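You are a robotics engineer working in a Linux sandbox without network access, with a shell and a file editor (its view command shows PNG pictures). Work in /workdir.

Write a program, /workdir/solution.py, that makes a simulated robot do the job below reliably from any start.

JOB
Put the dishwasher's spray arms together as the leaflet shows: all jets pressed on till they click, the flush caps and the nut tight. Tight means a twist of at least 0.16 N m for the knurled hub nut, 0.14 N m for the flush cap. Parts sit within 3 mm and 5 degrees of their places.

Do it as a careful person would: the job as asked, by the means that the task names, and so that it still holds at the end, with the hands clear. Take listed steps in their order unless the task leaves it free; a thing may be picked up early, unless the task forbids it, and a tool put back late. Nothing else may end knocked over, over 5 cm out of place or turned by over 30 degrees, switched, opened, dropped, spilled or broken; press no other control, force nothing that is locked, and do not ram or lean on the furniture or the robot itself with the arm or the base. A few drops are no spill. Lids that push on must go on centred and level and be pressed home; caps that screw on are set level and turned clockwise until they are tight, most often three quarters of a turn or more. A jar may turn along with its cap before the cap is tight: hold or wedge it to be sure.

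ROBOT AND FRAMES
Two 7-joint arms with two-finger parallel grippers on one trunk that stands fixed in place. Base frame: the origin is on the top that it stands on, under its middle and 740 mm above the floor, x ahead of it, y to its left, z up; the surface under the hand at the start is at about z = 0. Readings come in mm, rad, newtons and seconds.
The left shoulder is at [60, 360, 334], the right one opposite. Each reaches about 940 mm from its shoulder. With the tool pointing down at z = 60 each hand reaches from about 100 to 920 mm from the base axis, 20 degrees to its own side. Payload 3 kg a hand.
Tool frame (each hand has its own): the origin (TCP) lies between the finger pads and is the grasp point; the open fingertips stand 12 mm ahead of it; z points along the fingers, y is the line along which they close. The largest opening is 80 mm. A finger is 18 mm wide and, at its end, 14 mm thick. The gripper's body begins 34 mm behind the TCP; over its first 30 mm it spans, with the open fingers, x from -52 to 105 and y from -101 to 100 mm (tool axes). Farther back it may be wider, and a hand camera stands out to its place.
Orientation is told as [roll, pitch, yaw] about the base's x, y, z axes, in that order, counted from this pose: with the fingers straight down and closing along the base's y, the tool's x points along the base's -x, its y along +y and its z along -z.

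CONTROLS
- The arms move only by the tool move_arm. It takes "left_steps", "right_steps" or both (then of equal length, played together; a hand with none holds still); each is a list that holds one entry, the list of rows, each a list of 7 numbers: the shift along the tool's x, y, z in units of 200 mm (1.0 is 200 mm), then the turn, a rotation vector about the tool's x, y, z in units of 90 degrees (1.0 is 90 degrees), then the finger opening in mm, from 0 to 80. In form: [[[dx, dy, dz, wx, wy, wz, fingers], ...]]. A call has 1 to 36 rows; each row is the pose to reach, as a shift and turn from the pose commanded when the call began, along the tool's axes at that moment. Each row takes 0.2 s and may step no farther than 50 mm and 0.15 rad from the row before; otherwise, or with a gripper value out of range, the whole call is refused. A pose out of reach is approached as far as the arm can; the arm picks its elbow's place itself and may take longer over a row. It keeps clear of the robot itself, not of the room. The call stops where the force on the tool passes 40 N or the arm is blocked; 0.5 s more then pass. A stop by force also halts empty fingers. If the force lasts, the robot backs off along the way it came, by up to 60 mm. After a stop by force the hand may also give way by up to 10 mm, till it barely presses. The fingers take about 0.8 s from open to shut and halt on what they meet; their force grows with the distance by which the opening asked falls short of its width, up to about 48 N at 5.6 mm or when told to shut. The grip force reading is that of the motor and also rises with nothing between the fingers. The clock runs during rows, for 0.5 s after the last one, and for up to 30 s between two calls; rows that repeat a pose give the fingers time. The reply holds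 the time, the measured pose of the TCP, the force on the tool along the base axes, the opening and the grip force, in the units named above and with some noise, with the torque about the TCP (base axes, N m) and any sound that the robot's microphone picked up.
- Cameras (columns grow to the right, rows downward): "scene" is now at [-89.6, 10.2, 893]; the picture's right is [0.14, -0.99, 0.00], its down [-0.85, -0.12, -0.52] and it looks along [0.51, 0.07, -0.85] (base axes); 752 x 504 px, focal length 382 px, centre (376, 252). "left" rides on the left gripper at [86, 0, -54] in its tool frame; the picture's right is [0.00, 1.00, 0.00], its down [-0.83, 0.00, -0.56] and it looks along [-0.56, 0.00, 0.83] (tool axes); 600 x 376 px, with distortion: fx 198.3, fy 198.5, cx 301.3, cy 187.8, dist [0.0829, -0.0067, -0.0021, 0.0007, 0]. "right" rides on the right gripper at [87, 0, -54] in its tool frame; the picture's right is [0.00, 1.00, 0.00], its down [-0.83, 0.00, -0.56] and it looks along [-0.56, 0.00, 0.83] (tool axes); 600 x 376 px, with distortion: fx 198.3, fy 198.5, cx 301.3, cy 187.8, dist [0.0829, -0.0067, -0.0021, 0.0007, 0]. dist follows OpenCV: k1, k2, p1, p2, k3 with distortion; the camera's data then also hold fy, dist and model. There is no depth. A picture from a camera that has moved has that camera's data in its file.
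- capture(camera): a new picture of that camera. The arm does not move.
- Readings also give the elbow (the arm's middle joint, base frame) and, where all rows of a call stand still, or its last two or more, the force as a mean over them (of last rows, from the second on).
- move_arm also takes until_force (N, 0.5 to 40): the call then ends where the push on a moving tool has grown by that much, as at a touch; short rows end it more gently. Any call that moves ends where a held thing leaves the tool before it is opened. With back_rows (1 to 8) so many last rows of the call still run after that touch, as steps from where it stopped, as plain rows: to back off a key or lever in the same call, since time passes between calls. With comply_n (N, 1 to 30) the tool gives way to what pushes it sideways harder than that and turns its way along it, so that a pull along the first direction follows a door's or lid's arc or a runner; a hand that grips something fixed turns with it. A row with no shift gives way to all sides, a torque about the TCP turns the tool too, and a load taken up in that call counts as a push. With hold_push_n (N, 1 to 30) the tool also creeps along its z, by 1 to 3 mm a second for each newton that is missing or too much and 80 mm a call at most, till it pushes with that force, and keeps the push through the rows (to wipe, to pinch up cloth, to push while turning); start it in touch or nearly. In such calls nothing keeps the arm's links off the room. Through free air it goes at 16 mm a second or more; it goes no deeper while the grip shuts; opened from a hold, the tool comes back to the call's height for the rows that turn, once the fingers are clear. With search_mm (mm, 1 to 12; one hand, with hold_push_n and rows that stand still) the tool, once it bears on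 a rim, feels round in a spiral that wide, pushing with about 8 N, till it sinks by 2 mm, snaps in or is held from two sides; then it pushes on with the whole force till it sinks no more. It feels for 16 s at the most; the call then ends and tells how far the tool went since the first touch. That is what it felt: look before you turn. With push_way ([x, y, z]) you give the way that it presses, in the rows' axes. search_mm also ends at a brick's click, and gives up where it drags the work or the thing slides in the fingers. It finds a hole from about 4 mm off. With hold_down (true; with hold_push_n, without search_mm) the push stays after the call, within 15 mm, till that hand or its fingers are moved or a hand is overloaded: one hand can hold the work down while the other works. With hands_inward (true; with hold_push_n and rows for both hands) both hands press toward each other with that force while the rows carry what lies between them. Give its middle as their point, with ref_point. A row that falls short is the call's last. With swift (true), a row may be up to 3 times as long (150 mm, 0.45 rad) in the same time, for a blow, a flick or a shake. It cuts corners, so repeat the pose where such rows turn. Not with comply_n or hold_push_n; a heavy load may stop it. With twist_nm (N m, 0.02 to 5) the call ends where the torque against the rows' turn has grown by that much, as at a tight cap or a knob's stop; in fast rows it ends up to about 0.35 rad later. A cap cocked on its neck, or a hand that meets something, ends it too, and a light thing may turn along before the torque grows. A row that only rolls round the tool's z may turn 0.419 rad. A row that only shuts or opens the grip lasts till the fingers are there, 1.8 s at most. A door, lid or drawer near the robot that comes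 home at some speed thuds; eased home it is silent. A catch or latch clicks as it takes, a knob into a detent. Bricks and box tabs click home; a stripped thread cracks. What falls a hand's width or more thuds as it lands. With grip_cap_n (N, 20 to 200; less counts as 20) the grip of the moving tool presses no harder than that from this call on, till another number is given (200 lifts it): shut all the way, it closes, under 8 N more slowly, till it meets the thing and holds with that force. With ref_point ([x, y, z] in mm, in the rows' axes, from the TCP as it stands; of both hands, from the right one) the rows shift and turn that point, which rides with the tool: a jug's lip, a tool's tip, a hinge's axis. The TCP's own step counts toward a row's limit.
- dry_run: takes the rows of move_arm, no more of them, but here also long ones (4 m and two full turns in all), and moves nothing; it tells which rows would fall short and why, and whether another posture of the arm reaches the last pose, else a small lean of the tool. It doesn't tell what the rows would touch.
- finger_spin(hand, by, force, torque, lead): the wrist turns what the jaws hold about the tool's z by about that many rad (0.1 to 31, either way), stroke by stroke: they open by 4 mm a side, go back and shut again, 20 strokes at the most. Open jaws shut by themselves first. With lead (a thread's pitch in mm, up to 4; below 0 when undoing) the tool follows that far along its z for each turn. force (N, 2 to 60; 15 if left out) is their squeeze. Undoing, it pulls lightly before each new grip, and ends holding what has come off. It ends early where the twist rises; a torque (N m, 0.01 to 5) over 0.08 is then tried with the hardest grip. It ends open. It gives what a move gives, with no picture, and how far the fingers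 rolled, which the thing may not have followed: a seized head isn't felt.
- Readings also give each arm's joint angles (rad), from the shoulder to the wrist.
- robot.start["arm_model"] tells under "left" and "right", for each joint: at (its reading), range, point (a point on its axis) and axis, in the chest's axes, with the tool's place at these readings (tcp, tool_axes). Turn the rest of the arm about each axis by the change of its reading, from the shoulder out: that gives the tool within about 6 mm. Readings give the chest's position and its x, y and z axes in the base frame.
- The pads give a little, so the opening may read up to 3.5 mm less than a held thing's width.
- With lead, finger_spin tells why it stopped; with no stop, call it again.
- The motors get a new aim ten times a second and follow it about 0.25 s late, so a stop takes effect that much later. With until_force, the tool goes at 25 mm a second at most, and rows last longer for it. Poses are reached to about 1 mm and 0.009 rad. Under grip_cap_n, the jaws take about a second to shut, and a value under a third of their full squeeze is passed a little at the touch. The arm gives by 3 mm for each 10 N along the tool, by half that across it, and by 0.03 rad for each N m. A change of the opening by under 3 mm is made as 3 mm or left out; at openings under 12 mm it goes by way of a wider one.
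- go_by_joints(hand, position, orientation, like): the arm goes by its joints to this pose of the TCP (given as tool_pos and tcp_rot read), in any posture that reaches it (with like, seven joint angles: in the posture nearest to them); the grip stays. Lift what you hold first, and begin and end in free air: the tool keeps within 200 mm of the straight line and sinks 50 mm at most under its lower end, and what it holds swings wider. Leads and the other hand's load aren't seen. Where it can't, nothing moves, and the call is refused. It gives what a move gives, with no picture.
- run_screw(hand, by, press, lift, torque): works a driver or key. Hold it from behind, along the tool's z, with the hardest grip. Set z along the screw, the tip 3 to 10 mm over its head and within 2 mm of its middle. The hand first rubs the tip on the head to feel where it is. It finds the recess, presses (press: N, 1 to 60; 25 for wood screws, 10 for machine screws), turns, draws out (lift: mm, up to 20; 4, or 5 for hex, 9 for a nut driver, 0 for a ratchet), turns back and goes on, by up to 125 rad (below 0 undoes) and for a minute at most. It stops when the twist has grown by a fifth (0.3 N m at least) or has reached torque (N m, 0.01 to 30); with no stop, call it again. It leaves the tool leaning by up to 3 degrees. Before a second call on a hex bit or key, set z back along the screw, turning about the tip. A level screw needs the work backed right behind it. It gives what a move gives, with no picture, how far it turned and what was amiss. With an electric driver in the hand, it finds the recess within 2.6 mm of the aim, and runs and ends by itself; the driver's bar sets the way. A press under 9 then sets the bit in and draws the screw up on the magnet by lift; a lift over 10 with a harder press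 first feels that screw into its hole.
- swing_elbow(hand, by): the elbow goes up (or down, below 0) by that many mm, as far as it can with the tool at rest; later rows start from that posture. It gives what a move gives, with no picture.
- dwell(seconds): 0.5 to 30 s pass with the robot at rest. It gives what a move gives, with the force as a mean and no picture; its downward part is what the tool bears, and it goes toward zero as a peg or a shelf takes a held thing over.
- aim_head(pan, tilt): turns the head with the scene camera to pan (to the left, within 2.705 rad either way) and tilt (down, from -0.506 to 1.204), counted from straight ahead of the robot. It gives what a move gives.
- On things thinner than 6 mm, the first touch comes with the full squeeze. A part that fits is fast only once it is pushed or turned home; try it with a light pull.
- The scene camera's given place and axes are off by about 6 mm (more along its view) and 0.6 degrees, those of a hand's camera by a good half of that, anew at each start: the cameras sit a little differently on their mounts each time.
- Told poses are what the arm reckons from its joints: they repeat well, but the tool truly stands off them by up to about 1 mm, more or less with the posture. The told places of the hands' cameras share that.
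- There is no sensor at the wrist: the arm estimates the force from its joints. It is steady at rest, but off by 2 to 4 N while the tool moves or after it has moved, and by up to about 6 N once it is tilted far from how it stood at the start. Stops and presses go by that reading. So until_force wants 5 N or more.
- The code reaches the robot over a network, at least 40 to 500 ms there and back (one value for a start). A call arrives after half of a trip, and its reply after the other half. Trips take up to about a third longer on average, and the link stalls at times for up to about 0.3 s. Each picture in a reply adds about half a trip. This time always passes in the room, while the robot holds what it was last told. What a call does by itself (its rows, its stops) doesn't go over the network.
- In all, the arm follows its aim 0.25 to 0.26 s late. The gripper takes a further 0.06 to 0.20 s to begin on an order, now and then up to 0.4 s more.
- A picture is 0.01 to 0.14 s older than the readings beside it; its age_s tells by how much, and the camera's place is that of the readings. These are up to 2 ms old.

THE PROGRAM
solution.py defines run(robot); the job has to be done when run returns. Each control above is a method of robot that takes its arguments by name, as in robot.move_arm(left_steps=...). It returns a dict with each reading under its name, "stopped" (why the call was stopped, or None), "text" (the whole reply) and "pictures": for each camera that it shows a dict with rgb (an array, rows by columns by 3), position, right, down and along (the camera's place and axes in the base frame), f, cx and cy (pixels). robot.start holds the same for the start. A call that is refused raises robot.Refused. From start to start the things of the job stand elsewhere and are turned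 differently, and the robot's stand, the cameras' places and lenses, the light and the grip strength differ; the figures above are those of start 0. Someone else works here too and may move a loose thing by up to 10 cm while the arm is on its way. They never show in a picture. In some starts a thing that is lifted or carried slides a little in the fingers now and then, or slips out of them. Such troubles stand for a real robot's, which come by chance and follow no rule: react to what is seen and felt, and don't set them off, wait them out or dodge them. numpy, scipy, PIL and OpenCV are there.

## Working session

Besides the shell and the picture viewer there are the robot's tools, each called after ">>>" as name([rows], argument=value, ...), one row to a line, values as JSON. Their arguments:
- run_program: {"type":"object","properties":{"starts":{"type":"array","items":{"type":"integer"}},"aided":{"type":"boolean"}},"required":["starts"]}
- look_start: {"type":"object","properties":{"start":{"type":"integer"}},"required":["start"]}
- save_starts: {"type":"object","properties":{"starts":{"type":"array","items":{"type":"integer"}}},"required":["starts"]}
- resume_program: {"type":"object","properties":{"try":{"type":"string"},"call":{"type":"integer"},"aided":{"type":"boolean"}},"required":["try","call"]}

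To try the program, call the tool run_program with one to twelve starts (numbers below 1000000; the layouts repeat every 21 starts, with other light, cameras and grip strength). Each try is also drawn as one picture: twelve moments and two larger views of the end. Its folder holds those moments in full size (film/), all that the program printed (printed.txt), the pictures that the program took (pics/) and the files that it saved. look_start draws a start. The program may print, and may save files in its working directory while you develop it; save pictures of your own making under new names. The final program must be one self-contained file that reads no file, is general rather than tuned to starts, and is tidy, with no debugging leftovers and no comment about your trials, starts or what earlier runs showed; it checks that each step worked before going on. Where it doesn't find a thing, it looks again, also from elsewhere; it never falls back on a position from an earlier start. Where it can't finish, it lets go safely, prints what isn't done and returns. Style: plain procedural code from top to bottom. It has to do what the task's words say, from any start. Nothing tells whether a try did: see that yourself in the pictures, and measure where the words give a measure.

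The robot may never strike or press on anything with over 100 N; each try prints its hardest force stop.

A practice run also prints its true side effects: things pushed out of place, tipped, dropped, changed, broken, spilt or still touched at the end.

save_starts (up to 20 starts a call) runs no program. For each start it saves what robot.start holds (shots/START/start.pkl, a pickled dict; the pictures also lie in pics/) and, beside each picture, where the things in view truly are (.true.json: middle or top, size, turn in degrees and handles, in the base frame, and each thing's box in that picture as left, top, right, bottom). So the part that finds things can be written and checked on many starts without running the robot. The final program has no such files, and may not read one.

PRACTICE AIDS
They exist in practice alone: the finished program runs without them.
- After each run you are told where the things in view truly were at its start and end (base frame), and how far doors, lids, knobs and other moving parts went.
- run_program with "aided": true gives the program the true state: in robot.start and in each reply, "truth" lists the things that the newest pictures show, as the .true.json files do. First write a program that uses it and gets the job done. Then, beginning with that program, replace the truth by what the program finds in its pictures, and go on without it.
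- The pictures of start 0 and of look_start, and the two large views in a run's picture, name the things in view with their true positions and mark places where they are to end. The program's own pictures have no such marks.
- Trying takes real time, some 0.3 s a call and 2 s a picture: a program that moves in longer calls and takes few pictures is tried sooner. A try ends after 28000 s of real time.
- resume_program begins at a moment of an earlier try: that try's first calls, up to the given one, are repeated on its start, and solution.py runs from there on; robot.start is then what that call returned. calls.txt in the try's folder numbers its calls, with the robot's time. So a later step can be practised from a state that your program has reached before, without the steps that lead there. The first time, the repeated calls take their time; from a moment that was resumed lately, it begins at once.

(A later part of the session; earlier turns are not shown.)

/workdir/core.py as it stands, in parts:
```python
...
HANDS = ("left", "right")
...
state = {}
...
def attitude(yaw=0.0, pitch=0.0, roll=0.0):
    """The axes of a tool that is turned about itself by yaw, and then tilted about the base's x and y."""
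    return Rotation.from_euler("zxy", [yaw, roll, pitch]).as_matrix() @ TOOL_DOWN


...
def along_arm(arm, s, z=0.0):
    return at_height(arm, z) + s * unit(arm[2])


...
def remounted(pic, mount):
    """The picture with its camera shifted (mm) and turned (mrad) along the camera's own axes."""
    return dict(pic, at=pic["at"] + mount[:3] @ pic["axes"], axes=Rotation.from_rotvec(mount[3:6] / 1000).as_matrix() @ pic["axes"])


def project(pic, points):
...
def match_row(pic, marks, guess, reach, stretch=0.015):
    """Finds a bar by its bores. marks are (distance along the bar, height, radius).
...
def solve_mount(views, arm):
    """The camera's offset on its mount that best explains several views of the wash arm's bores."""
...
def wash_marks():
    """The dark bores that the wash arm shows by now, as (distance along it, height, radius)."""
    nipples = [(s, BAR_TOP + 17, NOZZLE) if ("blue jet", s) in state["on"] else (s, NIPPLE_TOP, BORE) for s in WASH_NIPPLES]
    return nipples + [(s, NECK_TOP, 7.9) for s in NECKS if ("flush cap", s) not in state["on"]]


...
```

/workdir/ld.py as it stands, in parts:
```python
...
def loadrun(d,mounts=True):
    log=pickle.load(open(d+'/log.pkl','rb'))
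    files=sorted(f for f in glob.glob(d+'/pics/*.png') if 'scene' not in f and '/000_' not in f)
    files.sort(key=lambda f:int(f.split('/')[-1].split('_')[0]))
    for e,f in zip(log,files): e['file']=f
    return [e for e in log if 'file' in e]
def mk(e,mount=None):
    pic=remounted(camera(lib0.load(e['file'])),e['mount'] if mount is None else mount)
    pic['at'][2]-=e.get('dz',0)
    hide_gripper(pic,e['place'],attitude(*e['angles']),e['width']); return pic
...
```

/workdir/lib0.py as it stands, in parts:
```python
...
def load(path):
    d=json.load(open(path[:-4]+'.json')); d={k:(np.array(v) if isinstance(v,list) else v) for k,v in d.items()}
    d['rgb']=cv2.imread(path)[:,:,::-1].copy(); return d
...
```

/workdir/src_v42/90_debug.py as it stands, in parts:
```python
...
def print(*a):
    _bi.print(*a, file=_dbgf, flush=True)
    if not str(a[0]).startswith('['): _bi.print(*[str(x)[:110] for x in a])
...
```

```bash
cd /workdir && cat src/35_recover.py src/40_steps.py src/90_debug.py ld.py ev.sh
```

```text
# ---------------------------------------------------------------- parts that have fallen

def is_fitted(place, pic=None):
    """Whether a place belongs to a part already put on; given a picture, whether it lies behind one in that picture."""
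    fitted = [at_height(site(kind, s), 29 if kind in ("blue jet", "flush cap") else 57) for kind, s in state["on"]]
    if pic:
        return any(apart(place, to_height(pic, middle, place[2])) < 16 for middle in fitted)
    return any(apart(place, middle) < 8 and place[2] < middle[2] + 7 for middle in fitted)


def examine(robot, hand, kind, spot):
    """Looks at a spot from three sides. Returns the poses (middle, axis) of the loose parts of that kind near it."""
    pics = [look_down(robot, hand, kind, at_height(spot, 100), yaw) for yaw in (1.3, 0.0, -1.3)]
    guesses = [place for place, _ in lumps(pics, kind, spot, 42, range(4, 44, 4)) if not is_fitted(place)]
    poses = [fit_pose(pics, kind, guess) for guess in guesses[:3]]
    return [pose for pose in poses if pose and not is_fitted(pose[0])]


def stands(kind, middle, axis):
    """Whether a part is upright, and where it can be picked up as usual or where it belongs."""
    return axis[2] == 1 and (lies_low(kind, middle - size_of(kind)[1] / 2 * UP) or on_site(kind, middle, 5))


def turn_over(robot, hand, kind, middle, axis):
    """Grips a part with the hand tipped one way and sets it down with the hand tipped the other way, so that its top comes up.

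    One whose top points down too far for that is only laid on its side.
    """
    yaw, tilt = heading_of(axis), np.arccos(axis[2])
    turn = tilt if tilt < 1.9 else tilt - np.pi / 2
    first, last = (-0.55, min(0.88, turn - 0.55)) if axis[0] <= 0 else (0.88, max(-0.55, 0.88 - turn))
    start, end = (swivelled((0, pitch, 0), yaw) for pitch in (first, last))
    place = middle - 7 * attitude(*start)[:, 2]
    place[2] = max(place[2], TIP + 3.6)
    above = at_height(place, 45)
    state[hand]["width"] = 2 * size_of(kind)[0] + 8
    go(robot, hand, above, start, [(at_height(place, 100), start)])
    settle(robot, hand, above, start)
    if not grasp(robot, hand, kind, place - TIP * UP, place, start):
        raise Setback(f"the grip missed the fallen {kind}")
    grip = attitude(*start).T @ (middle - tool(hand)[0])
    place = at_height(middle, extent(kind, -np.cos(tilt - abs(last - first))) - 1) - attitude(*end) @ grip
    go(robot, hand, at_height(place, 40), end, [(above, start)])
    lower(robot, hand, at_height(place, max(place[2], TIP + 3)), end, slack=4, stride=2.0)
    let_go(robot, hand)


def stand_up(robot, hand, kind, middle, axis):
    """Stands a fallen part upright on the free spot, by as many new grips as that takes. Returns its middle if it is seen."""
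    spot = free_spot()
    for _ in range(12):
        if apart(middle, spot) > 25 or abs(heading_of(axis)) > 0.4 or hand != "left" or axis[2] == 1:
            grip_anyhow(robot, hand, kind, middle, axis)
            set_down(robot, hand, spot, wrap(tool(hand)[1][0] - heading_of(axis), np.pi) * (abs(axis[2]) < 1))
        else:
            turn_over(robot, hand, kind, middle, axis)
        hand, state["last seen"][kind] = "left", spot
        poses = examine(robot, hand, kind, spot)
        if not poses:
            return None
        middle, axis = min(poses, key=lambda pose: apart(pose[0], spot))
        if stands(kind, middle, axis):
            return middle
    raise Setback(f"the {kind} does not come to stand upright")


def recover(robot, hand, kind):
    """Looks all over the table till each loose part of that kind is accounted for, and stands up one that has fallen.

    Returns the middle of one that stands, if there is any.
    """
    leads = []
    for x, y in viewpoints():
        pic = look_down(robot, hand_for((x, y), hand), kind, (x, y, 130))
        leads += [(score - apart(spot, state["last seen"][kind]) / 2500, spot)
                  for spot, score in lumps([pic], kind, (x + 20, y), 150, [12]) if not is_fitted(spot, pic)]
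    missing = sum((kind, s) not in state["on"] for s in PARTS[kind]["sites"])
    visited, standing = [], []
    for _, spot in sorted(leads, key=lambda lead: -lead[0]):
        finder = hand_for(spot, hand)
        on_table = spot[0] < 640 and -500 < spot[1] - state["table y"] < 620
        if not on_table or not reaches(finder, spot) or any(apart(spot, other) < 25 for other in visited + standing):
            continue
        visited.append(spot)
        poses = examine(robot, finder, kind, spot)
        standing += [middle for middle, axis in poses
                     if stands(kind, middle, axis) and all(apart(middle, other) > 10 for other in standing)]
        fallen = [pose for pose in poses if not stands(kind, *pose)]
        if len(standing) >= missing or len(visited) > missing + 14:
            break
        if fallen:
            return stand_up(robot, finder, kind, *fallen[0])
    return min(standing, key=lambda middle: apart(middle, state["last seen"][kind]), default=None)


def find_rinse_arm(robot, hand, kind):
    """Looks along the way that the rinse arm is carried, till two views agree on its middle and the way it runs."""
    places = [at_height(state["arm"], TRAVEL) + [0, y, 0] for y in range(40, -400, -60)]
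    for over, yaw in itertools.product(sorted(places, key=lambda place: apart(place, state["last seen"][kind])), (1.3, -1.3)):
        pose = spot_rinse_arm(look_down(robot, hand, kind, over, yaw), over)
        again = pose and spot_rinse_arm(look_down(robot, hand, kind, over + 15 * UP, yaw), over)
        if again and np.linalg.norm(again[0] - pose[0]) < 5:
            return pose
    return None, None


def recover_rinse_arm(robot, hand, kind):
    """Takes a rinse arm that lies askew by its bar, and lays it on the free table beside the wash arm."""
    middle, way = find_rinse_arm(robot, hand, kind)
    if middle is None:
        return
    state["last seen"][kind] = middle
    if on_site(kind, middle, 3):
        raise Setback("it has fallen onto the hub")
    for s in np.copysign(1, way[2]) * np.array([60, 100, -60, -100]):
        tips = middle + s * way - 19 * UP
        angles = np.array([heading_of(way), lean(hand, tips + 50 * UP), 0])
        go(robot, hand, at_height(tips, 130), angles, [(at_height(tool(hand)[0], 130), tool(hand)[1])])
        if grasp(robot, hand, kind, tips - 2 * UP, tips + TIP * UP, angles, leeway=26.0):
            turned = np.copysign(np.pi / 2, s)
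            go(robot, hand, at_height(before_arm(-10), HIGH), np.array([turned, 0, 0]), [(at_height(tips, HIGH), angles)])
            set_down(robot, hand, before_arm(abs(s) - 70) + 4.5 * UP, turned)
            state["last seen"][kind] = before_arm(-70)
            return
    raise Setback("the fingers find no room beside the fallen rinse arm")


# ---------------------------------------------------------------- the steps of the leaflet

def see_jet(pic, kind, s, seat):
    """Notes and tells whether the picture shows a jet standing on the nipple at s."""
    state["on"].discard((kind, s))
    if any(abs(spot[0] - seat[0]) < 3 and abs(spot[1] - seat[1]) < 8 for spot in sight(pic, kind, seat + 0.5 * UP, 6)):
        state["on"].add((kind, s))
    return (kind, s) in state["on"]


def press_jet_home(robot, kind, s, seat, shares):
    """Presses a jet onto its nipple: in the grip if it is held, and else or thereafter with the shut fingertips."""
    top, snapped = seat + size_of(kind)[1] * UP, False
    if state["left"]["load"]:
        slip_on(robot, "left", seat + UP, seat[2] + 7.5, 2.0)
        state["on"].add((kind, s))
        snapped = press(robot, "left", shares)
        let_go(robot, "left")
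    if not snapped:
        if abs(feel_top(robot, "left", top, 0)) > 3.5:
            raise Setback("no jet is felt on the nipple")
        snapped = press(robot, "left", shares) or tool("left")[0][2] - TIP < top[2] + 0.4
        lift(robot, "left")
    if not snapped:
        raise Setback("the jet has not clicked")


def fit_blue_jet(robot, s):
    kind = "blue jet"
    pic, bores = locate_arm(robot, "left", s)
    if not see_jet(pic, kind, s, along_arm(state["arm"], s, BAR_TOP)):
        fetch(robot, "left", kind)
        pic, bores = locate_arm(robot, "left", s)
        check_load(pic, "left")
    seat = at_height(bores[s], BAR_TOP) if state["left"]["load"] and s in bores else along_arm(state["arm"], s, BAR_TOP)
    press_jet_home(robot, kind, s, seat, {"left": 1.0})
    pic, _ = locate_arm(robot, "left", s)
    if not see_jet(pic, kind, s, along_arm(state["arm"], s, BAR_TOP)):
        raise Setback("the jet is not seen on its nipple")


def put_on(robot, hand, kind, s, rest, entry):
    """Puts a part loosely on the neck or the hub at s, where its foot is to rest at that height."""
    height = size_of(kind)[1]
    if (kind, s) not in state["on"] and apart(state["last seen"][kind], along_arm(state["arm"], s)) > 15:
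        fetch(robot, hand, kind)
        pic, bores = locate_arm(robot, hand, s)
        check_load(pic, hand)
        seat = at_height(bores.get(s, along_arm(state["arm"], s)), rest + 1.0 * (height < 6))
        slip_on(robot, hand, seat, entry, 2.0, yaw=(state["arm"][2] - np.pi / 2) * (kind == "rinse arm"))
        let_go(robot, hand)
    state["on"].add((kind, s))
    pic, _ = locate_arm(robot, hand, s)
    beside = kind == "rinse arm" and not find_bores(pic, site("white jet", -72), RINSE_TOP + 7.5, 8, BORE)
    excess = -rest if beside else feel_top(robot, hand, along_arm(state["arm"], s, rest + height), 22)
    if excess < -2.5:
        state["on"].discard((kind, s))
        state["last seen"][kind] = along_arm(state["arm"], s) - [30, 0, 0]
        raise Setback("it is not in its place")
    if abs(excess) > 1.8:
        raise Setback(f"its top is {excess:.1f} mm off the height it should have")
    lift(robot, hand)


def twist_tight(robot, hand, rest):
    """Turns on in small steps till the twist, over its reading at rest, shows the thread's end. Tells whether it did."""
    most = 0.0
    for _ in range(16):
        most = max(most, twist(robot, hand, 0.07)[hand + "_torque"][2] - rest)
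        if most > 0.48:
            break
    return most > 0.35


def tighten(robot, hand, kind, s, seat, lead, turns):
    """Screws a part down to its seat, stroke by stroke, while the other hand holds the wash arm."""
    part, height, stroke = PARTS[kind], size_of(kind)[1], 3.4
    park(robot, hand)
    hold_arm(robot, OTHER[hand])
    state[hand]["width"] = part["width"] + 11
    locate_arm(robot, hand, s)
    place, wound = along_arm(state["arm"], s, seat + 6 + TIP), np.array([2.9 if hand == "right" else 0.5, 0, 0])
    if lower(robot, hand, place, LEVEL) > 2:
        raise Setback("the fingers cannot get down beside it")
    settle(robot, hand, place, LEVEL)
    turned, resists, tight = 0.0, False, False
    while not tight:
        if turned > 2 * np.pi * (turns + 1.5):
            raise Setback("it turns without getting tight")
        twist(robot, hand, tool(hand)[1][0] - wound[0])
        settle(robot, hand, place, wound)
        rest = state["reply"][hand + "_torque"][2]
        fingers(robot, hand, 0, grip_cap_n=200)
        if abs(opening(hand) - part["width"]) > 2.5:
            raise Setback("the grip missed it")
        if resists:
            tight, resists = twist_tight(robot, hand, rest), False
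        else:
            resists = bool(twist(robot, hand, stroke, lead, twist_nm=0.4)["stopped"])
        turned += wound[0] - tool(hand)[1][0]
        fingers(robot, hand, part["width"] + 11)
    twist(robot, hand, tool(hand)[1][0])
    lift(robot, hand)
    let_go(robot, OTHER[hand])
    excess = feel_top(robot, hand, at_height(place, seat + height), 22)
    if excess > 1.5:
        raise Setback(f"it is stuck {excess:.1f} mm over its seat")
    lift(robot, hand)


def look_at_nipple(robot, kind, s):
    """Looks at the rinse arm's nipple at s from over it. Returns the picture and the rinse arm's pose."""
    locate_arm(robot, "left", 0)
    rinse = state["arm"] - CROSSWISE
    travel(robot, "left", along_arm(rinse, s, TRAVEL + 15))
    pic = look(robot, "left")
    capped = see_jet(pic, kind, s, along_arm(rinse, s, RINSE_TOP))
    nipple = along_arm(rinse, s, RINSE_TOP + (17 if capped else 7.5))
    bores = find_bores(pic, nipple, nipple[2], 8, NOZZLE if capped else BORE)
    if not bores:
        raise Setback("the nipple is not where it should be")
    rinse[2] += (bores[0] - nipple) @ unit(rinse[2] + np.pi / 2) / s
    return pic, rinse


def slanted(place, end):
    """The right hand's pose at that place when it leans out of the left one's way, at the rinse arm's near or far end."""
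    pitch, roll = (0.2, SLANT) if end > 0 else (-0.16, 0.0)
    return place, np.array([0, lean("right", place, roll, pitch), roll])


def fit_rinse_jet(robot, kind, s):
    """The rinse arm rocks on its hub, so the right hand backs its other end while the left one presses."""
    park(robot, "right")
    pic, rinse = look_at_nipple(robot, kind, s)
    if (kind, s) not in state["on"]:
        fetch(robot, "left", kind)
        park(robot, "right")
        pic, rinse = look_at_nipple(robot, kind, s)
        check_load(pic, "left")
    far = -124 * np.sign(s)
    touch = along_arm(rinse, far + 2 * np.sign(far), RINSE_TOP + (17 if ("red jet", far) in state["on"] else 7.5))
    angles = slanted(touch + 45 * UP, far)[1]
    backing = touch - attitude(*angles) @ [0, -FINGER * (far > 0), TIP]
    away, state["right"]["width"] = backing + [0, -250, 50], 0
    travel(robot, "right", away)
    try:
        go(robot, "right", backing + 25 * UP, angles, [slanted(backing + [0, -170, 50], far)])
        if lower(robot, "right", backing, angles) > 3:
            raise Setback("the right hand cannot get down on the rinse arm")
        press_jet_home(robot, kind, s, along_arm(rinse, s, RINSE_TOP), {"left": 1.0, "right": abs(s) / 126})
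    finally:
        way = [slanted(at_height(tool("right")[0], backing[2] + 35), far), slanted(away + [0, 80, 0], far)]
        go(robot, "right", away, upright("right", away), way)
    look_at_nipple(robot, kind, s)
    if (kind, s) not in state["on"]:
        raise Setback("the jet is not seen on its nipple")


# ---------------------------------------------------------------- the job

def withdraw(robot, hand):
    """Parks a hand; it keeps a part that it carries."""
    if not state[hand]["load"]:
        let_go(robot, hand)
    park(robot, hand)


def unload(robot, hand):
    load = state[hand]["load"]
    if load:
        set_down(robot, hand, load["home"])
        park(robot, hand)


def tidy_up(robot):
    """Gets both hands clear and sets down what they carry. Each is tried twice, since one arm can block the other."""
    for action, hand in itertools.product((withdraw, withdraw, unload, unload), HANDS):
        try:
            action(robot, hand)
        except (Setback, robot.Refused) as trouble:
            print(f"while clearing the hands: {trouble}")


def attempt(robot, name, step, *details):
    """Does a step, starting it afresh after each setback; after three, any part may have fallen. Tells whether it got done."""
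    for setbacks in range(10):
        if setbacks >= 3:
            state["astray"].update(PARTS)
        try:
            step(robot, *details)
            state["astray"].clear()
            return True
        except (Setback, robot.Refused) as trouble:
            print(f"{name}: {trouble}")
            tidy_up(robot)
    return False


def plan():
    """The steps in the leaflet's order, as (name, function, its arguments)."""
    steps = [(f"calibrate the {hand} camera", calibrate, hand) for hand in ("right", "left")]
    steps += [(f"press on the blue jet at {s} mm", fit_blue_jet, s) for s in WASH_NIPPLES]
    for hand, s in zip(("right", "left"), NECKS):
        steps += [(f"put on the {hand} flush cap", put_on, hand, "flush cap", s, 24.0, NECK_TOP),
                  (f"tighten the {hand} flush cap", tighten, hand, "flush cap", s, BAR_TOP, 2.0, 2.0)]
    stack = ("hub seal", 28.0, SPINDLE_TOP), ("rinse arm", 32.0, SPINDLE_TOP), ("washer", 48.0, SPINDLE_TOP), ("hub nut", 60.0, STUD_TOP)
    steps += [(f"put on the {kind}", put_on, "right", kind, 0, rest, entry) for kind, rest, entry in stack]
    steps += [("tighten the hub nut", tighten, "right", "hub nut", 0, 52.0, 1.25, 6.4)]
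    steps += [(f"press on the {kind} at {s} mm", fit_rinse_jet, kind, s) for kind in ("white jet", "red jet") for s in PARTS[kind]["sites"]]
    return steps


def begin(robot):
    arm = spot_wash_arm(camera(robot.start["pictures"]["scene"]))
    state.update({"reply": robot.start, "arm": arm, "table y": arm[1], "on": set(), "astray": set(),
                  "last seen": {kind: (400, arm[1] + (340 if "jet" in kind else -340)) for kind in PARTS}})
    for hand in HANDS:
        state[hand] = {"width": 80, "mount": np.zeros(6), "rise": 0.0, "load": None, "holds arm": False}


def run(robot):
    begin(robot)
    steps = plan()
    while steps and attempt(robot, *steps[0]):
        steps.pop(0)
    tidy_up(robot)
    print("Not done: " + "; ".join(step[0] for step in steps) if steps else "The spray arms are assembled.")


# ---- DEBUG (not part of the final program)
import pickle as _pickle, time as _time, traceback as _tb, copy as _copy
np.set_printoptions(suppress=True, precision=2, linewidth=220)
import builtins as _bi
_dbgf = open('dbg.txt', 'w'); _jf = open('joints.txt', 'w')
def print(*a):
    _bi.print(*a, file=_dbgf, flush=True)
    if not str(a[0]).startswith('['): _bi.print(*[str(x)[:110] for x in a])
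LOG = []; DBG = {'calls': 0, 'truth': None}
NAMES={"blue jet":"blue wash jet","red jet":"red rinse jet","white jet":"white rinse jet","flush cap":"flush cap","hub seal":"hub seal","washer":"bearing washer","hub nut":"knurled hub nut","rinse arm":"rinse arm"}
def _t(): return f"[{state['reply']['t']:7.1f} #{DBG['calls']}]"
def _short(v):
    if isinstance(v, dict): return '{..}' if 'rgb' in v or len(v) > 4 else str({k: _short(x) for k, x in v.items()})
    if isinstance(v, np.ndarray): return str(v.round(2))
    if isinstance(v, (list, tuple)): return '(' + ','.join(_short(x) for x in v) + ')'
    if isinstance(v, float): return f'{v:.2f}'
    return '' if hasattr(v, 'move_arm') else str(v)
def _trace(name, post=None):
    f = globals()[name]
    def g(*a, **k):
        r = f(*a, **k)
        print(_t(), name, ' '.join(_short(x) for x in a)[:110], '->', _short(r)[:150], post(*a) if post else '')
        return r
    globals()[name] = g
def _hand(*a):
    h = [x for x in a if isinstance(x, str) and x in HANDS][0]; r = state['reply']
    return f"p={tool(h)[0].round(1)} F={r[h+'_wrist_force']} Tz={r[h+'_torque'][2]} w={opening(h)} gf={r[h+'_gripper_force']}"
for _n in ('lower', 'fingers', 'feel_top', 'press', 'twist_tight'): _trace(_n, _hand)
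for _n in ('check_load', 'solve_mount', 'grasp', 'grip_anyhow', 'stand_up', 'take', 'turn_over', 'recover', 'spot_rinse_arm', 'find_rinse_arm'): _trace(_n)
def _near(robot, hand, kind, spot):
    return 'TRUE ' + str([(t['centre'], t['tilt']) for t in DBG['truth'] or [] if t['name'] == NAMES[kind] and apart(t['centre'], spot) < 60])
_trace('examine', _near)
_de = differential_evolution
def differential_evolution(*a, **k):
    r = _de(*a, **k); print(_t(), 'fit', r.x[:3].round(1), np.degrees(r.x[3:]).round(), 'score', round(-r.fun, 2)); return r
_lc = look_closer
def look_closer(robot, hand, kind, sightings, foot):
    r = _lc(robot, hand, kind, sightings, foot); f, m = triangulate(kind, sightings); print(_t(), 'closer', kind, r, 'tri', f, round(m, 2)); return r
_trace('locate_arm', lambda *a: f"arm={state['arm'][:2].round(1)} {np.degrees(state['arm'][2]):.1f}")
class _Spy:
    def __init__(s, robot): s._r = robot; s.start = robot.start; s.Refused = robot.Refused
    def move_arm(s, **k):
        r = s._r.move_arm(**k); DBG['calls'] += 1
        for h in HANDS:
            if h + '_steps' in k: _jf.write(f"{DBG['calls']}|{DBG.get('step')}|{h}|{r[h + '_tool_pos']}|{r[h + '_tcp_rot']}|{r[h + '_joint angles']}\n"); _jf.flush()
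        for h in HANDS:
            if state[h]['holds arm'] and np.linalg.norm(r[h + '_wrist_force']) > 12: print(f"[{r['t']:7.1f} #{DBG['calls']}] HOLD", h, r[h + '_wrist_force'], r[h + '_tool_pos'], list(k))
        extra = {a: r.get(a) for a in ('stopped', 'heard') if r.get(a)}
        if 'search_mm' in k: extra['text'] = [l for l in r['text'].split('\n') if 'first touch' in l]
        if 'out of reach' in r['text']: extra['reach'] = [l for l in r['text'].split('\n') if 'out of reach' in l][0][30:] + str([r[h + '_joint angles'] for h in HANDS])
        if extra and not ('until_force' in k and 'as much as was asked' in str(r.get('stopped')) and not r.get('heard')):
            h = [h for h in HANDS if h + '_steps' in k][0]
            print(f"[{r['t']:7.1f} #{DBG['calls']}] EVENT", str(extra)[:420], r[h + '_tool_pos'], r[h + '_wrist_force'], r[h + '_gripper_width'])
        return r
    def swing_elbow(s, **k):
        j = state['reply'][k['hand'] + '_joint angles']; r = s._r.swing_elbow(**k); DBG['calls'] += 1
        print(f"[{r['t']:7.1f} #{DBG['calls']}] SWING", k['hand'], j, '->', r[k['hand'] + '_joint angles'], r[k['hand'] + '_tool_pos']); return r
    def go_by_joints(s, **k):
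        j = state['reply'][k['hand'] + '_joint angles']
        try: r = s._r.go_by_joints(**k)
        except s.Refused as e: print(_t(), 'JOINTS refused', j, e); raise
        DBG['calls'] += 1
        print(f"[{r['t']:7.1f} #{DBG['calls']}] JOINTS", k['hand'], j, '->', r[k['hand'] + '_joint angles'], r[k['hand'] + '_tool_pos'], r.get('stopped')); return r
    def capture(s, camera):
        r = s._r.capture(camera=camera); DBG['calls'] += 1; DBG['truth'] = r.get('truth')
        if camera in HANDS:
            p, a = tool(camera); st = state[camera]
            LOG.append(dict(hand=camera, place=p, angles=a, width=opening(camera), mount=st['mount'].copy(), dz=st['rise'], call=DBG['calls'], tag=DBG.get('step'), truth=r.get('truth'), load=st['load'], arm=state['arm'].copy(), on=set(state['on'])))
            if st['load'] and r.get('truth'):
                c = [t for t in r['truth'] if t['name'] == NAMES[st['load']['kind']]]
                c = min(c, key=lambda t: np.linalg.norm(np.array(t['centre']) - p), default=None)
                if c: print(_t(), 'HELD', c['name'], 'true-assumed', (np.r_[c['centre'][:2], c['foot_top_z'][0]] - p - st['load']['offset']).round(1), 'tilt', c['tilt'])
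        return r
    def __getattr__(s, n): return getattr(s._r, n)
_attempt = attempt
def attempt(robot, name, step, *details):
    DBG['step'] = name
    print(_t(), '=====', name, f'(cpu {_time.process_time():.0f})')
    SAVED[name] = (DBG['calls'], _copy.deepcopy({k: v for k, v in state.items() if k != 'reply'}))
    _pickle.dump(LOG, open('log.pkl', 'wb')); _pickle.dump(SAVED, open('saved.pkl', 'wb'))
    return _attempt(robot, name, step, *details)
SAVED = {}
_run = run
def run(robot):
    try: _run(_Spy(robot))
    except Exception: _tb.print_exc(); print(_tb.format_exc())
    _pickle.dump(LOG, open('log.pkl', 'wb'))
import pickle,glob,lib0,time,sys,json
def loadrun(d,mounts=True):
    log=pickle.load(open(d+'/log.pkl','rb'))
    files=sorted(f for f in glob.glob(d+'/pics/*.png') if 'scene' not in f and '/000_' not in f)
    files.sort(key=lambda f:int(f.split('/')[-1].split('_')[0]))
    for e,f in zip(log,files): e['file']=f
    return [e for e in log if 'file' in e]
def mk(e,mount=None):
    pic=remounted(camera(lib0.load(e['file'])),e['mount'] if mount is None else mount)
    pic['at'][2]-=e.get('dz',0)
    hide_gripper(pic,e['place'],attitude(*e['angles']),e['width']); return pic
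np.set_printoptions(suppress=True,precision=2,linewidth=200)
#!/bin/bash
# setbacks per run
for d in "$@"; do echo "=== $d"; grep -v '^\[' $d/dbg.txt | cut -c1-190 | sed -E 's/\[[-0-9. ]+\]/[..]/' | uniq -c; done
```

```bash
cd /workdir && ls runs/042_start119 runs/042_start119/pics | head -60; head -50 runs/042_start119/dbg.txt; cat runs/042_start119/printed.txt | tail -30
```

```text
runs/042_start119:
calls.txt
dbg.txt
film
film.png
joints.txt
log.pkl
pics
printed.txt
saved.pkl
solution.py

runs/042_start119/pics:
000_left.json
000_left.png
000_right.json
000_right.png
000_scene.json
000_scene.png
003_right.json
003_right.png
006_right.json
006_right.png
008_right.json
008_right.png
010_right.json
010_right.png
013_right.json
013_right.png
015_right.json
015_right.png
017_right.json
017_right.png
020_right.json
020_right.png
022_right.json
022_right.png
026_left.json
026_left.png
028_left.json
028_left.png
031_left.json
031_left.png
033_left.json
033_left.png
036_left.json
036_left.png
038_left.json
038_left.png
041_left.json
041_left.png
043_left.json
043_left.png
050_left.json
050_left.png
052_left.json
052_left.png
054_left.json
054_left.png
057_left.json
[    0.0 #0] ===== calibrate the right camera (cpu 1)
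[    5.1 #5] locate_arm  right -110 -> ({..},{..}) arm=[462.8 109.4] 93.1
[   22.5 #19] solve_mount (({..},(((-154,27.50,2.80),[471.9  -43.75  27.5 ]),((-112,27.50,2.80),[469.65  -1.91  27.5 ]),((-70,27.50,2.80 -> ([-1.12 -0.43 -0.18  5.27 -8.32  7.7 ],[463.26 109.87   1.63],-0.64,0.38) 
[   22.5 #19] solve_mount (({..},(((-154,27.50,2.80),[472.9  -43.52  27.5 ]),((-112,27.50,2.80),[470.25  -1.61  27.5 ]),((-70,27.50,2.80 -> ([-0.01  0.01  0.   -0.01 -0.03  0.01],[463.26 109.87   1.64],-0.64,0.38) 
[   22.5 #19] ===== calibrate the left camera (cpu 3)
[   30.5 #22] locate_arm  left 110 -> ({..},{..}) arm=[464.  111.7] 92.4
[   48.1 #36] solve_mount (({..},(((-112,27.50,2.80),[468.01   2.48  27.5 ]),((-70,27.50,2.80),[466.41  43.24  27.5 ]),((70,27.50,2.80), -> ([ 0.65 -0.18 -1.77  2.13  6.59  4.73],[463.48 110.91   1.62],1.44,1.98) 
[   48.1 #36] solve_mount (({..},(((-112,27.50,2.80),[469.78  -3.42  27.5 ]),((-70,27.50,2.80),[467.88  38.79  27.5 ]),((70,27.50,2.80), -> ([ 0.02  0.    0.    0.03  0.11 -0.07],[463.47 110.9    1.62],1.45,1.97) 
calibrate the left camera: the views of the wash arm do not agree
[   56.4 #39] JOINTS left [0.016, -0.353, -0.646, 2.698, -0.307, 0.756, -0.374] -> [-0.602, -0.29, 0.002, 2.71, 0.0, 0.716, -0.602] [384.4, 582.0, 219.7] None
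[   59.6 #41] locate_arm  left 110 -> ({..},{..}) arm=[463.1 112.9] 92.4
[   77.0 #55] solve_mount (({..},(((-112,27.50,2.80),[467.84   3.06  27.5 ]),((-70,27.50,2.80),[466.19  43.58  27.5 ]),((70,27.50,2.80), -> ([ 0.7   0.23 -2.39  3.68  5.47  9.92],[464.46 111.05   1.62],2.65,1.78) 
[   77.0 #55] solve_mount (({..},(((-112,27.50,2.80),[472.05  -4.82  27.5 ]),((-70,27.50,2.80),[469.79  37.67  27.5 ]),((70,27.50,2.80), -> ([ 0.3  -0.09  0.44 -1.4   1.73  2.21],[464.74 111.05   1.63],2.15,1.60) 
calibrate the left camera: the views of the wash arm do not agree
[   86.3 #58] locate_arm  left 110 -> ({..},{..}) arm=[463.6 111.6] 92.3
[  104.8 #72] solve_mount (({..},(((-112,27.50,2.80),[467.98   2.3   27.5 ]),((-70,27.50,2.80),[466.26  43.02  27.5 ]),((70,27.50,2.80), -> ([ 1.11  0.13 -2.24  3.73  7.35  5.53],[463.77 111.01   1.62],2.62,1.60) 
[  104.8 #72] solve_mount (({..},(((-112,27.50,2.80),[470.78  -4.86  27.5 ]),((-70,27.50,2.80),[468.7   37.69  27.5 ]),((70,27.50,2.80), -> ([-0.   -0.01 -0.    0.02 -0.02  0.01],[463.77 111.01   1.62],2.62,1.59) 
calibrate the left camera: the views of the wash arm do not agree
[  113.3 #75] JOINTS left [0.278, -0.45, -0.918, 2.686, -0.506, 0.81, -0.225] -> [-0.637, -0.291, 0.038, 2.712, 0.017, 0.716, -0.607] [383.9, 581.4, 219.5] None
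[  116.4 #77] locate_arm  left 110 -> ({..},{..}) arm=[464.1 112. ] 92.4
[  133.9 #91] solve_mount (({..},(((-112,27.50,2.80),[468.01   2.53  27.5 ]),((-70,27.50,2.80),[466.48  43.32  27.5 ]),((70,27.50,2.80), -> ([ 0.08 -0.37 -1.67  1.85  1.65 11.19],[464.45 111.25   1.63],1.18,1.84) 
[  133.9 #91] solve_mount (({..},(((-112,27.50,2.80),[471.2   -2.48  27.5 ]),((-70,27.50,2.80),[469.04  39.61  27.5 ]),((70,27.50,2.80), -> ([-0.01  0.   -0.01  0.01 -0.09  0.15],[464.46 111.25   1.63],1.18,1.83) 
calibrate the left camera: the views of the wash arm do not agree
[  144.0 #94] locate_arm  left 110 -> ({..},{..}) arm=[463.4 111.9] 92.4
[  162.4 #108] solve_mount (({..},(((-112,27.50,2.80),[468.17   2.2   27.5 ]),((-70,27.50,2.80),[466.53  42.99  27.5 ]),((70,27.50,2.80), -> ([-0.58  0.18 -2.31  3.45 -1.91 18.11],[465.52 111.     1.63],2.55,1.67) 
[  162.4 #108] solve_mount (({..},(((-112,27.50,2.80),[474.48  -4.75  27.5 ]),((-70,27.50,2.80),[471.81  37.78  27.5 ]),((70,27.50,2.80), -> ([ 0.11 -0.01  0.16 -0.31  0.67  0.35],[465.57 110.97   1.63],2.44,1.54) 
calibrate the left camera: the views of the wash arm do not agree
[  170.9 #111] JOINTS left [0.246, -0.438, -0.89, 2.688, -0.476, 0.796, -0.244] -> [-0.613, -0.288, 0.012, 2.707, 0.005, 0.723, -0.602] [384.3, 582.3, 219.9] None
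[  174.7 #113] locate_arm  left 110 -> ({..},{..}) arm=[463.6 112.3] 92.3
[  192.8 #127] solve_mount (({..},(((-112,27.50,2.80),[467.98   2.57  27.5 ]),((-70,27.50,2.80),[466.35  43.31  27.5 ]),((70,27.50,2.80), -> ([ 0.44  0.25 -2.36  4.21  3.78 11.82],[464.7  111.07   1.63],2.84,2.03) 
[  192.8 #127] solve_mount (({..},(((-112,27.50,2.80),[472.78  -5.14  27.5 ]),((-70,27.50,2.80),[470.47  37.54  27.5 ]),((70,27.50,2.80), -> ([-0.03 -1.56  0.96  4.46 -0.49  0.14],[464.71 111.26   1.63],1.81,1.34) 
calibrate the left camera: the views of the wash arm do not agree
[  202.3 #130] locate_arm  left 110 -> ({..},{..}) arm=[463.6 111.8] 92.4
[  220.4 #144] solve_mount (({..},(((-112,27.50,2.80),[467.78   2.59  27.5 ]),((-70,27.50,2.80),[466.1   43.34  27.5 ]),((70,27.50,2.80), -> ([ 0.73 -0.37 -1.28  3.52  6.39  9.78],[464.29 110.97   1.62],1.57,1.45) 
[  220.4 #144] solve_mount (({..},(((-112,27.50,2.80),[471.02  -3.49  27.5 ]),((-70,27.50,2.80),[468.76  38.91  27.5 ]),((70,27.50,2.80), -> ([ 0.01 -0.    0.    0.03  0.04  0.03],[464.29 110.98   1.62],1.57,1.45) 
calibrate the left camera: the views of the wash arm do not agree
[  229.0 #147] JOINTS left [0.258, -0.433, -0.897, 2.684, -0.48, 0.798, -0.243] -> [-0.607, -0.286, 0.007, 2.705, 0.002, 0.723, -0.604] [384.9, 582.5, 219.8] None
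[  232.7 #149] locate_arm  left 110 -> ({..},{..}) arm=[463.7 111.8] 92.4
[  251.8 #163] solve_mount (({..},(((-112,27.50,2.80),[467.44   2.89  27.5 ]),((-70,27.50,2.80),[465.84  43.61  27.5 ]),((70,27.50,2.80), -> ([ 1.79  0.32 -2.34  3.36  9.79  3.65],[463.43 111.32   1.62],2.58,1.81) 
[  251.8 #163] solve_mount (({..},(((-112,27.50,2.80),[469.84  -4.51  27.5 ]),((-70,27.50,2.80),[467.96  38.15  27.5 ]),((70,27.50,2.80), -> ([ 0.06  0.1   0.05 -0.9   0.34  3.66],[463.93 111.32   1.62],2.52,1.68) 
calibrate the left camera: the views of the wash arm do not agree
[  262.1 #166] locate_arm  left 110 -> ({..},{..}) arm=[463.6 111.5] 92.3
[  280.6 #180] solve_mount (({..},(((-112,27.50,2.80),[468.04   2.23  27.5 ]),((-70,27.50,2.80),[466.47  43.1   27.5 ]),((70,27.50,2.80), -> ([ 0.16 -0.29 -1.76  1.07  3.6  10.91],[464.55 110.68   1.62],1.62,1.05) 
[  280.6 #180] solve_mount (({..},(((-112,27.50,2.80),[471.18  -3.67  27.5 ]),((-70,27.50,2.80),[468.99  38.72  27.5 ]),((70,27.50,2.80), -> ([-0.    0.    0.    0.01 -0.02  0.12],[464.56 110.68   1.62],1.62,1.05) 
calibrate the left camera: the views of the wash arm do not agree
[  289.5 #183] JOINTS left [0.278, -0.445, -0.918, 2.681, -0.501, 0.806, -0.23] -> [-0.637, -0.284, 0.038, 2.702, 0.014, 0.724, -0.614] [385.0, 583.3, 220.2] None
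[  292.5 #185] locate_arm  left 110 -> ({..},{..}) arm=[463.3 111.7] 92.4
[  310.2 #199] solve_mount (({..},(((-112,27.50,2.80),[467.95   2.65  27.5 ]),((-70,27.50,2.80),[466.22  43.29  27.5 ]),((70,27.50,2.80), -> ([ 1.41 -1.67 -1.69 10.93  8.43  3.92],[463.72 111.31   1.62],1.89,1.79) 
[  310.2 #199] solve_mount (({..},(((-112,27.50,2.80),[469.68  -3.3   27.5 ]),((-70,27.50,2.80),[467.65  38.95  27.5 ]),((70,27.50,2.80), -> ([-0.01 -0.06 -0.01  0.3  -0.08  0.04],[463.73 111.31   1.62],1.88,1.79) 
calibrate the left camera: the views of the wash arm do not agree
calibrate the left camera: the views of the wash arm do not agree
calibrate the left camera: the views of the wash arm do not agree
calibrate the left camera: the views of the wash arm do not agree
calibrate the left camera: the views of the wash arm do not agree
calibrate the left camera: the views of the wash arm do not agree
calibrate the left camera: the views of the wash arm do not agree
calibrate the left camera: the views of the wash arm do not agree
calibrate the left camera: the views of the wash arm do not agree
calibrate the left camera: the views of the wash arm do not agree
calibrate the left camera: the views of the wash arm do not agree
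Not done: calibrate the left camera; press on the blue jet at -154 mm; press on the blue jet at -112 mm; press
```

```bash
cd /workdir && cat > /tmp/c119.py <<'EOF'
exec(open('core.py').read()); exec(open('ld.py').read())
log=loadrun('runs/042_start119')
state['on']=set()
L=[e for e in log if e['hand']=='left']
print([(e['call'],e['file'][-12:]) for e in L[:20]])
for blk in (0,1):
    es=L[1+8*blk:8+8*blk]
    pics=[mk(e) for e in es]
    arm=es[0]['arm']
    matches=[(pic,match_row(pic,wash_marks(),arm,30,0.15)) for pic in pics]
    views=[(p,m[1]) for p,m in matches if m]
    ch,a,rise,mis=solve_mount(views,arm)
    print(ch,a,rise,mis)
    for e,(pic,pairs) in zip(es,views):
        model=[along_arm(a,s,z+rise) for (s,z,_),_ in pairs]
        err=project(remounted(pic,ch),model)-project(pic,[b for _,b in pairs])
        import json
        j=json.load(open(e['file'].replace('.png','.json')))
        print(e['call'],e['place'],e['angles'],'age',j.get('age_s'),[s for (s,_,_),_ in pairs],err.round(1).tolist())
EOF
python3 /tmp/c119.py; cat runs/042_start119/pics/031_left.json; grep -n "left" runs/042_start119/joints.txt | head -20; sed -n 18,45p runs/042_start119/calls.txt | cut -c1-200
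```

```text
[(22, '026_left.png'), (24, '028_left.png'), (26, '031_left.png'), (28, '033_left.png'), (30, '036_left.png'), (32, '038_left.png'), (34, '041_left.png'), (36, '043_left.png'), (41, '050_left.png'), (43, '052_left.png'), (45, '054_left.png'), (47, '057_left.png'), (49, '059_left.png'), (51, '061_left.png'), (53, '064_left.png'), (55, '066_left.png'), (58, '070_left.png'), (60, '073_left.png'), (62, '075_left.png'), (64, '078_left.png')]
[ 0.65 -0.18 -1.77  2.13  6.59  4.73] [463.48 110.91   1.62] 1.4428153231950238 1.9780338927639634
24 [451.  222.2 114.1] [0. 0. 0.] age 0.126 [-112, -70, 70, 112, 154, 208] [[0.0, -0.1], [0.3, -0.2], [0.5, 0.2], [0.3, 0.3], [0.2, 0.3], [-0.3, 0.4]]
26 [456.7 230.5 114.7] [-1.31  0.   -0.  ] age 0.129 [-154, 70, 112, 154, -208, 208] [[0.8, -0.2], [0.4, -0.2], [0.4, -0.2], [0.3, -0.2], [0.7, -0.1], [-0.0, -0.1]]
28 [450.7 258.4 105.5] [ 0.01 -0.   -0.43] age 0.098 [-154, -112, -70, 70, 112, 154, -208, 208] [[3.0, 0.1], [2.8, 0.0], [2.6, 0.2], [2.0, 0.3], [1.9, 0.5], [2.1, 0.7], [3.1, 0.0], [2.6, 1.0]]
30 [494.9 221.8 107.1] [-0.01  0.52  0.  ] age 0.101 [-112, -70, 70, 112, 154, 208] [[-0.7, -1.8], [-0.4, -1.7], [-0.4, -1.0], [-0.5, -1.0], [-0.8, -0.8], [-1.3, -0.7]]
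32 [450.7 184.8 106.5] [ 0.   -0.    0.43] age 0.105 [70, 112, 154, 208] [[-0.0, -1.9], [-0.2, -1.8], [-0.4, -1.7], [-0.7, -1.4]]
34 [456.8 213.  113.3] [ 1.3 -0.   0. ] age 0.108 [70, 112, 154] [[0.4, 0.5], [0.3, 0.0], [0.1, -0.2]]
36 [421.3 221.5 106. ] [ 0.   -0.35  0.  ] age 0.12 [-112, -70, 70, 112, 154, 208] [[-7.1, 1.4], [-5.9, 1.1], [-2.5, 0.6], [-2.1, 0.5], [-2.0, 0.4], [-2.1, 0.2]]
[ 0.7   0.23 -2.39  3.68  5.47  9.92] [464.46 111.05   1.62] 2.6518982098339627 1.779742380370358
43 [449.3 223.6 113.9] [0. 0. 0.] age 0.119 [-112, -70, 70, 112, 154, 208] [[-0.1, 0.3], [0.2, 0.3], [-0.1, 0.3], [-0.0, 0.3], [-0.3, 0.3], [-0.4, 0.2]]
45 [457.1 231.4 113.8] [-1.3   0.01 -0.01] age 0.112 [-154, 70, 112, 154, -208, 208] [[-0.1, -0.2], [0.1, 0.0], [0.2, 0.0], [0.2, 0.2], [-0.2, -0.2], [0.4, 0.1]]
47 [450.4 258.8 106.7] [ 0.   -0.   -0.43] age 0.125 [-154, -112, -70, 70, 112, 154, -208, 208] [[2.9, 0.2], [2.6, 0.1], [2.2, 0.0], [1.2, 0.2], [0.9, 0.1], [0.9, 0.2], [3.3, 0.3], [1.1, 0.4]]
49 [493.3 223.5 106.3] [0.   0.51 0.01] age 0.105 [-70, 70, 112, 154, 208] [[-1.0, -2.0], [-0.3, -1.7], [-0.4, -1.5], [-0.4, -1.6], [-0.7, -1.5]]
51 [449.7 185.1 107.1] [-0.01 -0.    0.43] age 0.119 [70, 112, 154, 208] [[0.6, -2.1], [0.6, -1.9], [0.5, -1.8], [0.6, -1.8]]
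53 [456.  214.6 113.7] [ 1.3  0.  -0. ] age 0.121 [70, 112, 154] [[-0.1, 0.8], [-0.1, 0.4], [0.1, 0.2]]
55 [420.8 223.3 106.1] [ 0.   -0.36 -0.  ] age 0.124 [-112, -70, 70, 112, 154, 208] [[-5.2, -0.1], [-4.2, -0.1], [-2.2, -0.1], [-2.0, -0.1], [-1.8, -0.1], [-1.6, -0.2]]
{"position": [433.8, 315.2, 167.4], "right": [0.965, 0.2622, -0.0034], "down": [0.2183, -0.7961, 0.5645], "along": [0.1452, -0.5455, -0.8255], "f": 198.3, "cx": 301.3, "cy": 187.8, "fy": 198.5, "dist": [0.0829, -0.0067, -0.0021, 0.0007, 0], "model": "radial", "age_s": 0.129}1:1|calibrate the right camera|left|[385.0, 582.1, 219.8]|[-0.002, -0.003, -0.002]|[-0.424, -0.291, -0.185, 2.705, -0.075, 0.723, -0.548]
11:20|calibrate the left camera|right|[383.7, -360.0, 219.2]|[0.004, 0.0, -0.002]|[0.384, -0.572, -0.443, 2.902, -0.328, 0.791, 0.239]
12:21|calibrate the left camera|left|[456.7, 219.5, 108.8]|[0.004, 0.002, 0.002]|[0.002, 0.101, 0.323, 2.658, -0.089, 0.391, 0.407]
13:23|calibrate the left camera|left|[451.0, 222.2, 114.1]|[0.0, 0.0, 0.002]|[-0.005, 0.068, 0.332, 2.683, -0.056, 0.396, 0.38]
14:25|calibrate the left camera|left|[456.7, 230.5, 114.7]|[-0.004, -0.003, -1.305]|[-0.101, 0.075, 0.401, 2.674, -0.065, 0.401, -0.946]
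15:27|calibrate the left camera|left|[450.7, 258.4, 105.5]|[-0.426, 0.0, 0.009]|[-0.222, 0.091, 0.424, 2.677, 0.951, 0.473, -0.67]
16:29|calibrate the left camera|left|[494.9, 221.8, 107.1]|[-0.002, 0.517, -0.007]|[-0.049, 0.389, 0.314, 2.168, 0.017, 1.103, 0.257]
17:31|calibrate the left camera|left|[450.7, 184.8, 106.5]|[0.429, -0.002, 0.0]|[0.267, 0.204, 0.251, 2.461, -0.606, 0.803, 1.012]
18:33|calibrate the left camera|left|[456.8, 213.0, 113.3]|[0.0, -0.002, 1.3]|[0.166, 0.087, 0.182, 2.655, -0.044, 0.403, 1.688]
19:35|calibrate the left camera|left|[421.3, 221.5, 106.0]|[0.0, -0.347, 0.0]|[0.236, 0.084, -0.066, 2.719, -1.635, 0.052, 1.798]
20:37|calibrate the left camera|left|[383.9, 582.1, 220.1]|[-0.003, 0.002, -0.002]|[0.016, -0.353, -0.648, 2.697, -0.307, 0.757, -0.375]
21:38|calibrate the left camera|left|[384.0, 581.8, 219.9]|[-0.002, 0.002, 0.0]|[0.016, -0.353, -0.646, 2.698, -0.307, 0.756, -0.374]
22:40|calibrate the left camera|left|[458.7, 221.1, 111.3]|[-0.004, 0.002, 0.002]|[-0.18, 0.103, 0.49, 2.656, -0.115, 0.398, 0.417]
23:42|calibrate the left camera|left|[449.3, 223.6, 113.9]|[0.004, 0.0, 0.0]|[-0.18, 0.072, 0.499, 2.686, -0.096, 0.396, 0.407]
24:44|calibrate the left camera|left|[457.1, 231.4, 113.8]|[-0.007, -0.004, -1.3]|[-0.284, 0.087, 0.574, 2.67, -0.103, 0.403, -0.916]
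25:46|calibrate the left camera|left|[450.4, 258.8, 106.7]|[-0.429, 0.0, 0.002]|[-0.412, 0.094, 0.609, 2.681, 0.92, 0.468, -0.656]
26:48|calibrate the left camera|left|[493.3, 223.5, 106.3]|[0.007, 0.511, 0.003]|[-0.209, 0.408, 0.475, 2.178, -0.059, 1.096, 0.319]
27:50|calibrate the left camera|left|[449.7, 185.1, 107.1]|[0.426, 0.001, -0.005]|[0.103, 0.213, 0.41, 2.461, -0.639, 0.82, 1.031]
28:52|calibrate the left camera|left|[456.0, 214.6, 113.7]|[0.003, 0.002, 1.305]|[0.003, 0.087, 0.335, 2.656, -0.07, 0.405, 1.705]
29:54|calibrate the left camera|left|[420.8, 223.3, 106.1]|[-0.004, -0.358, 0.004]|[0.084, 0.084, 0.079, 2.714, -1.707, 0.061, 1.861]
18 22.5 s move_arm
19 22.6 s capture
20 27.6 s move_arm
21 30.5 s move_arm
22 30.6 s capture
23 31.7 s move_arm
24 31.8 s capture
25 34.4 s move_arm
26 34.5 s capture
27 37.7 s move_arm
28 37.7 s capture
29 39.7 s move_arm
30 39.8 s capture
31 41.8 s move_arm
32 41.8 s capture
33 45.0 s move_arm
34 45.0 s capture
35 48.1 s move_arm
36 48.2 s capture
37 53.8 s move_arm
38 54.6 s move_arm
39 56.4 s go_by_joints
40 59.6 s move_arm
41 59.6 s capture
42 60.7 s move_arm
43 60.8 s capture
44 63.3 s move_arm
45 63.4 s capture
```

```bash
cd /workdir && cat > /tmp/c119b.py <<'EOF'
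exec(open('core.py').read()); exec(open('ld.py').read())
import re
for d in sorted(glob.glob('runs/042_*')):
    log=loadrun(d)
    T={int(l.split()[0]):float(l.split()[1]) for l in open(d+'/calls.txt') if l.split()[0].isdigit()}
    for hand in HANDS:
        L=[e for e in log if e['hand']==hand][:8]
        out=[];ages=[];gap=[]
        for e in L:
            j=json.load(open(e['file'].replace('.png','.json')))
            R=attitude(*e['angles'])
            out.append(np.r_[R.T@(np.array(j['position'])-e['place']), 1000*R.T@np.array(j['along']), 1000*R.T@np.array(j['right'])])
            ages.append(j['age_s']); gap.append(T[e['call']]-T[e['call']-1])
        out=np.array(out); out-=np.median(out,0)
        mis=re.findall(r'solve_mount.*,([0-9.]+)\) *$',open(d+'/dbg.txt').read(),re.M)
        print(d[-3:],hand,'age',np.round(np.mean(ages),2),'gap',np.round(np.mean(gap),2),'pos',np.linalg.norm(out[:,:3],axis=1).round(1),'rot',np.linalg.norm(out[:,3:],axis=1).round(0),mis[1 if hand=='right' else 3])
EOF
python3 /tmp/c119b.py
```

```text
116 left age 0.03 gap 0.51 pos [0.1 0.6 1.2 0.6 0.8 0.5 1.3 0.7] rot [3. 1. 6. 3. 1. 4. 2. 5.] 0.27
116 right age 0.04 gap 0.54 pos [0.6 0.5 0.1 1.2 0.3 0.6 0.2 1.3] rot [1. 1. 1. 6. 2. 2. 4. 1.] 0.15
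117 left age 0.03 gap 0.11 pos [0.1 0.2 0.8 0.4 0.2 0.4 1.4 0.1] rot [2. 1. 3. 3. 2. 0. 2. 1.] 0.37
117 right age 0.03 gap 0.11 pos [0.3 0.2 0.3 1.  0.4 0.8 0.2 1.1] rot [0. 2. 2. 2. 1. 3. 1. 3.] 0.20
118 left age 0.03 gap 0.34 pos [0.3 0.3 1.2 0.7 0.4 0.7 1.2 0.5] rot [6. 1. 6. 2. 1. 1. 3. 4.] 0.29
118 right age 0.03 gap 0.35 pos [0.5 0.2 0.2 0.7 0.4 0.3 0.7 1.7] rot [1. 2. 2. 3. 3. 4. 1. 5.] 0.21
119 left age 0.11 gap 0.06 pos [0.3 0.2 1.4 0.3 0.4 0.6 1.3 0.6] rot [3. 1. 0. 2. 2. 1. 1. 2.] 1.97
119 right age 0.11 gap 0.06 pos [0.4 0.2 0.6 1.3 0.1 0.3 0.6 1.2] rot [1. 2. 2. 1. 1. 1. 3. 2.] 0.38
120 left age 0.03 gap 0.05 pos [0.6 0.2 1.5 0.3 0.6 0.6 1.4 0.3] rot [2. 1. 1. 1. 2. 2. 2. 1.] 0.26
120 right age 0.03 gap 0.09 pos [0.1 0.5 0.2 1.4 0.4 0.4 0.8 1.3] rot [1. 1. 0. 2. 1. 1. 1. 3.] 0.30
121 left age 0.03 gap 0.14 pos [0.4 0.1 1.8 0.7 0.4 0.3 1.1 0.7] rot [5. 2. 5. 2. 3. 3. 1. 3.] 0.27
121 right age 0.03 gap 0.11 pos [0.2 0.3 0.5 1.2 0.4 0.6 0.7 0.7] rot [2. 2. 1. 3. 2. 4. 3. 2.] 0.21
122 left age 0.09 gap 0.05 pos [0.1 0.4 1.2 0.6 0.6 0.6 1.6 0.6] rot [2. 1. 3. 2. 0. 2. 1. 3.] 0.33
122 right age 0.11 gap 0.05 pos [0.2 0.3 1.1 0.7 0.6 0.8 1.  0.3] rot [2. 1. 2. 2. 2. 3. 1. 2.] 0.64
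123 left age 0.03 gap 0.23 pos [0.2 0.1 1.5 0.8 0.5 0.3 1.1 0.4] rot [2. 2. 2. 2. 3. 2. 2. 1.] 0.26
123 right age 0.04 gap 0.24 pos [0.7 0.2 1.3 0.1 0.9 1.3 1.7 0.6] rot [1. 1. 3. 3. 3. 3. 4. 1.] 0.24
124 left age 0.03 gap 0.06 pos [0.2 0.4 1.5 0.5 0.9 0.4 1.5 0.2] rot [1. 1. 3. 4. 1. 1. 1. 1.] 0.20
124 right age 0.03 gap 0.05 pos [0.2 0.2 0.3 1.4 0.8 0.7 0.8 1.7] rot [1. 2. 1. 1. 2. 1. 1. 3.] 0.22
125 left age 0.04 gap 0.19 pos [0.5 0.3 1.3 0.4 0.9 0.2 1.1 0.2] rot [3. 0. 5. 1. 2. 3. 1. 3.] 0.29
125 right age 0.03 gap 0.12 pos [0.2 0.2 0.3 1.4 0.3 0.4 0.5 1.3] rot [2. 2. 1. 3. 3. 1. 3. 4.] 0.25
130 left age 0.03 gap 0.46 pos [0.4 0.4 1.2 0.8 1.  0.4 1.7 0.8] rot [6. 1. 3. 3. 5. 2. 1. 7.] 0.24
130 right age 0.04 gap 0.45 pos [0.5 0.4 1.4 0.3 1.1 1.2 1.2 0.3] rot [3. 2. 4. 4. 4. 6. 3. 2.] 0.43
134 left age 0.03 gap 0.16 pos [0.2 0.3 1.1 0.9 1.  0.6 1.6 0.3] rot [1. 1. 3. 1. 1. 2. 3. 1.] 0.39
134 right age 0.03 gap 0.15 pos [0.5 0.1 0.8 1.  0.7 0.7 1.6 0.4] rot [2. 1. 6. 1. 2. 2. 3. 3.] 0.29
```

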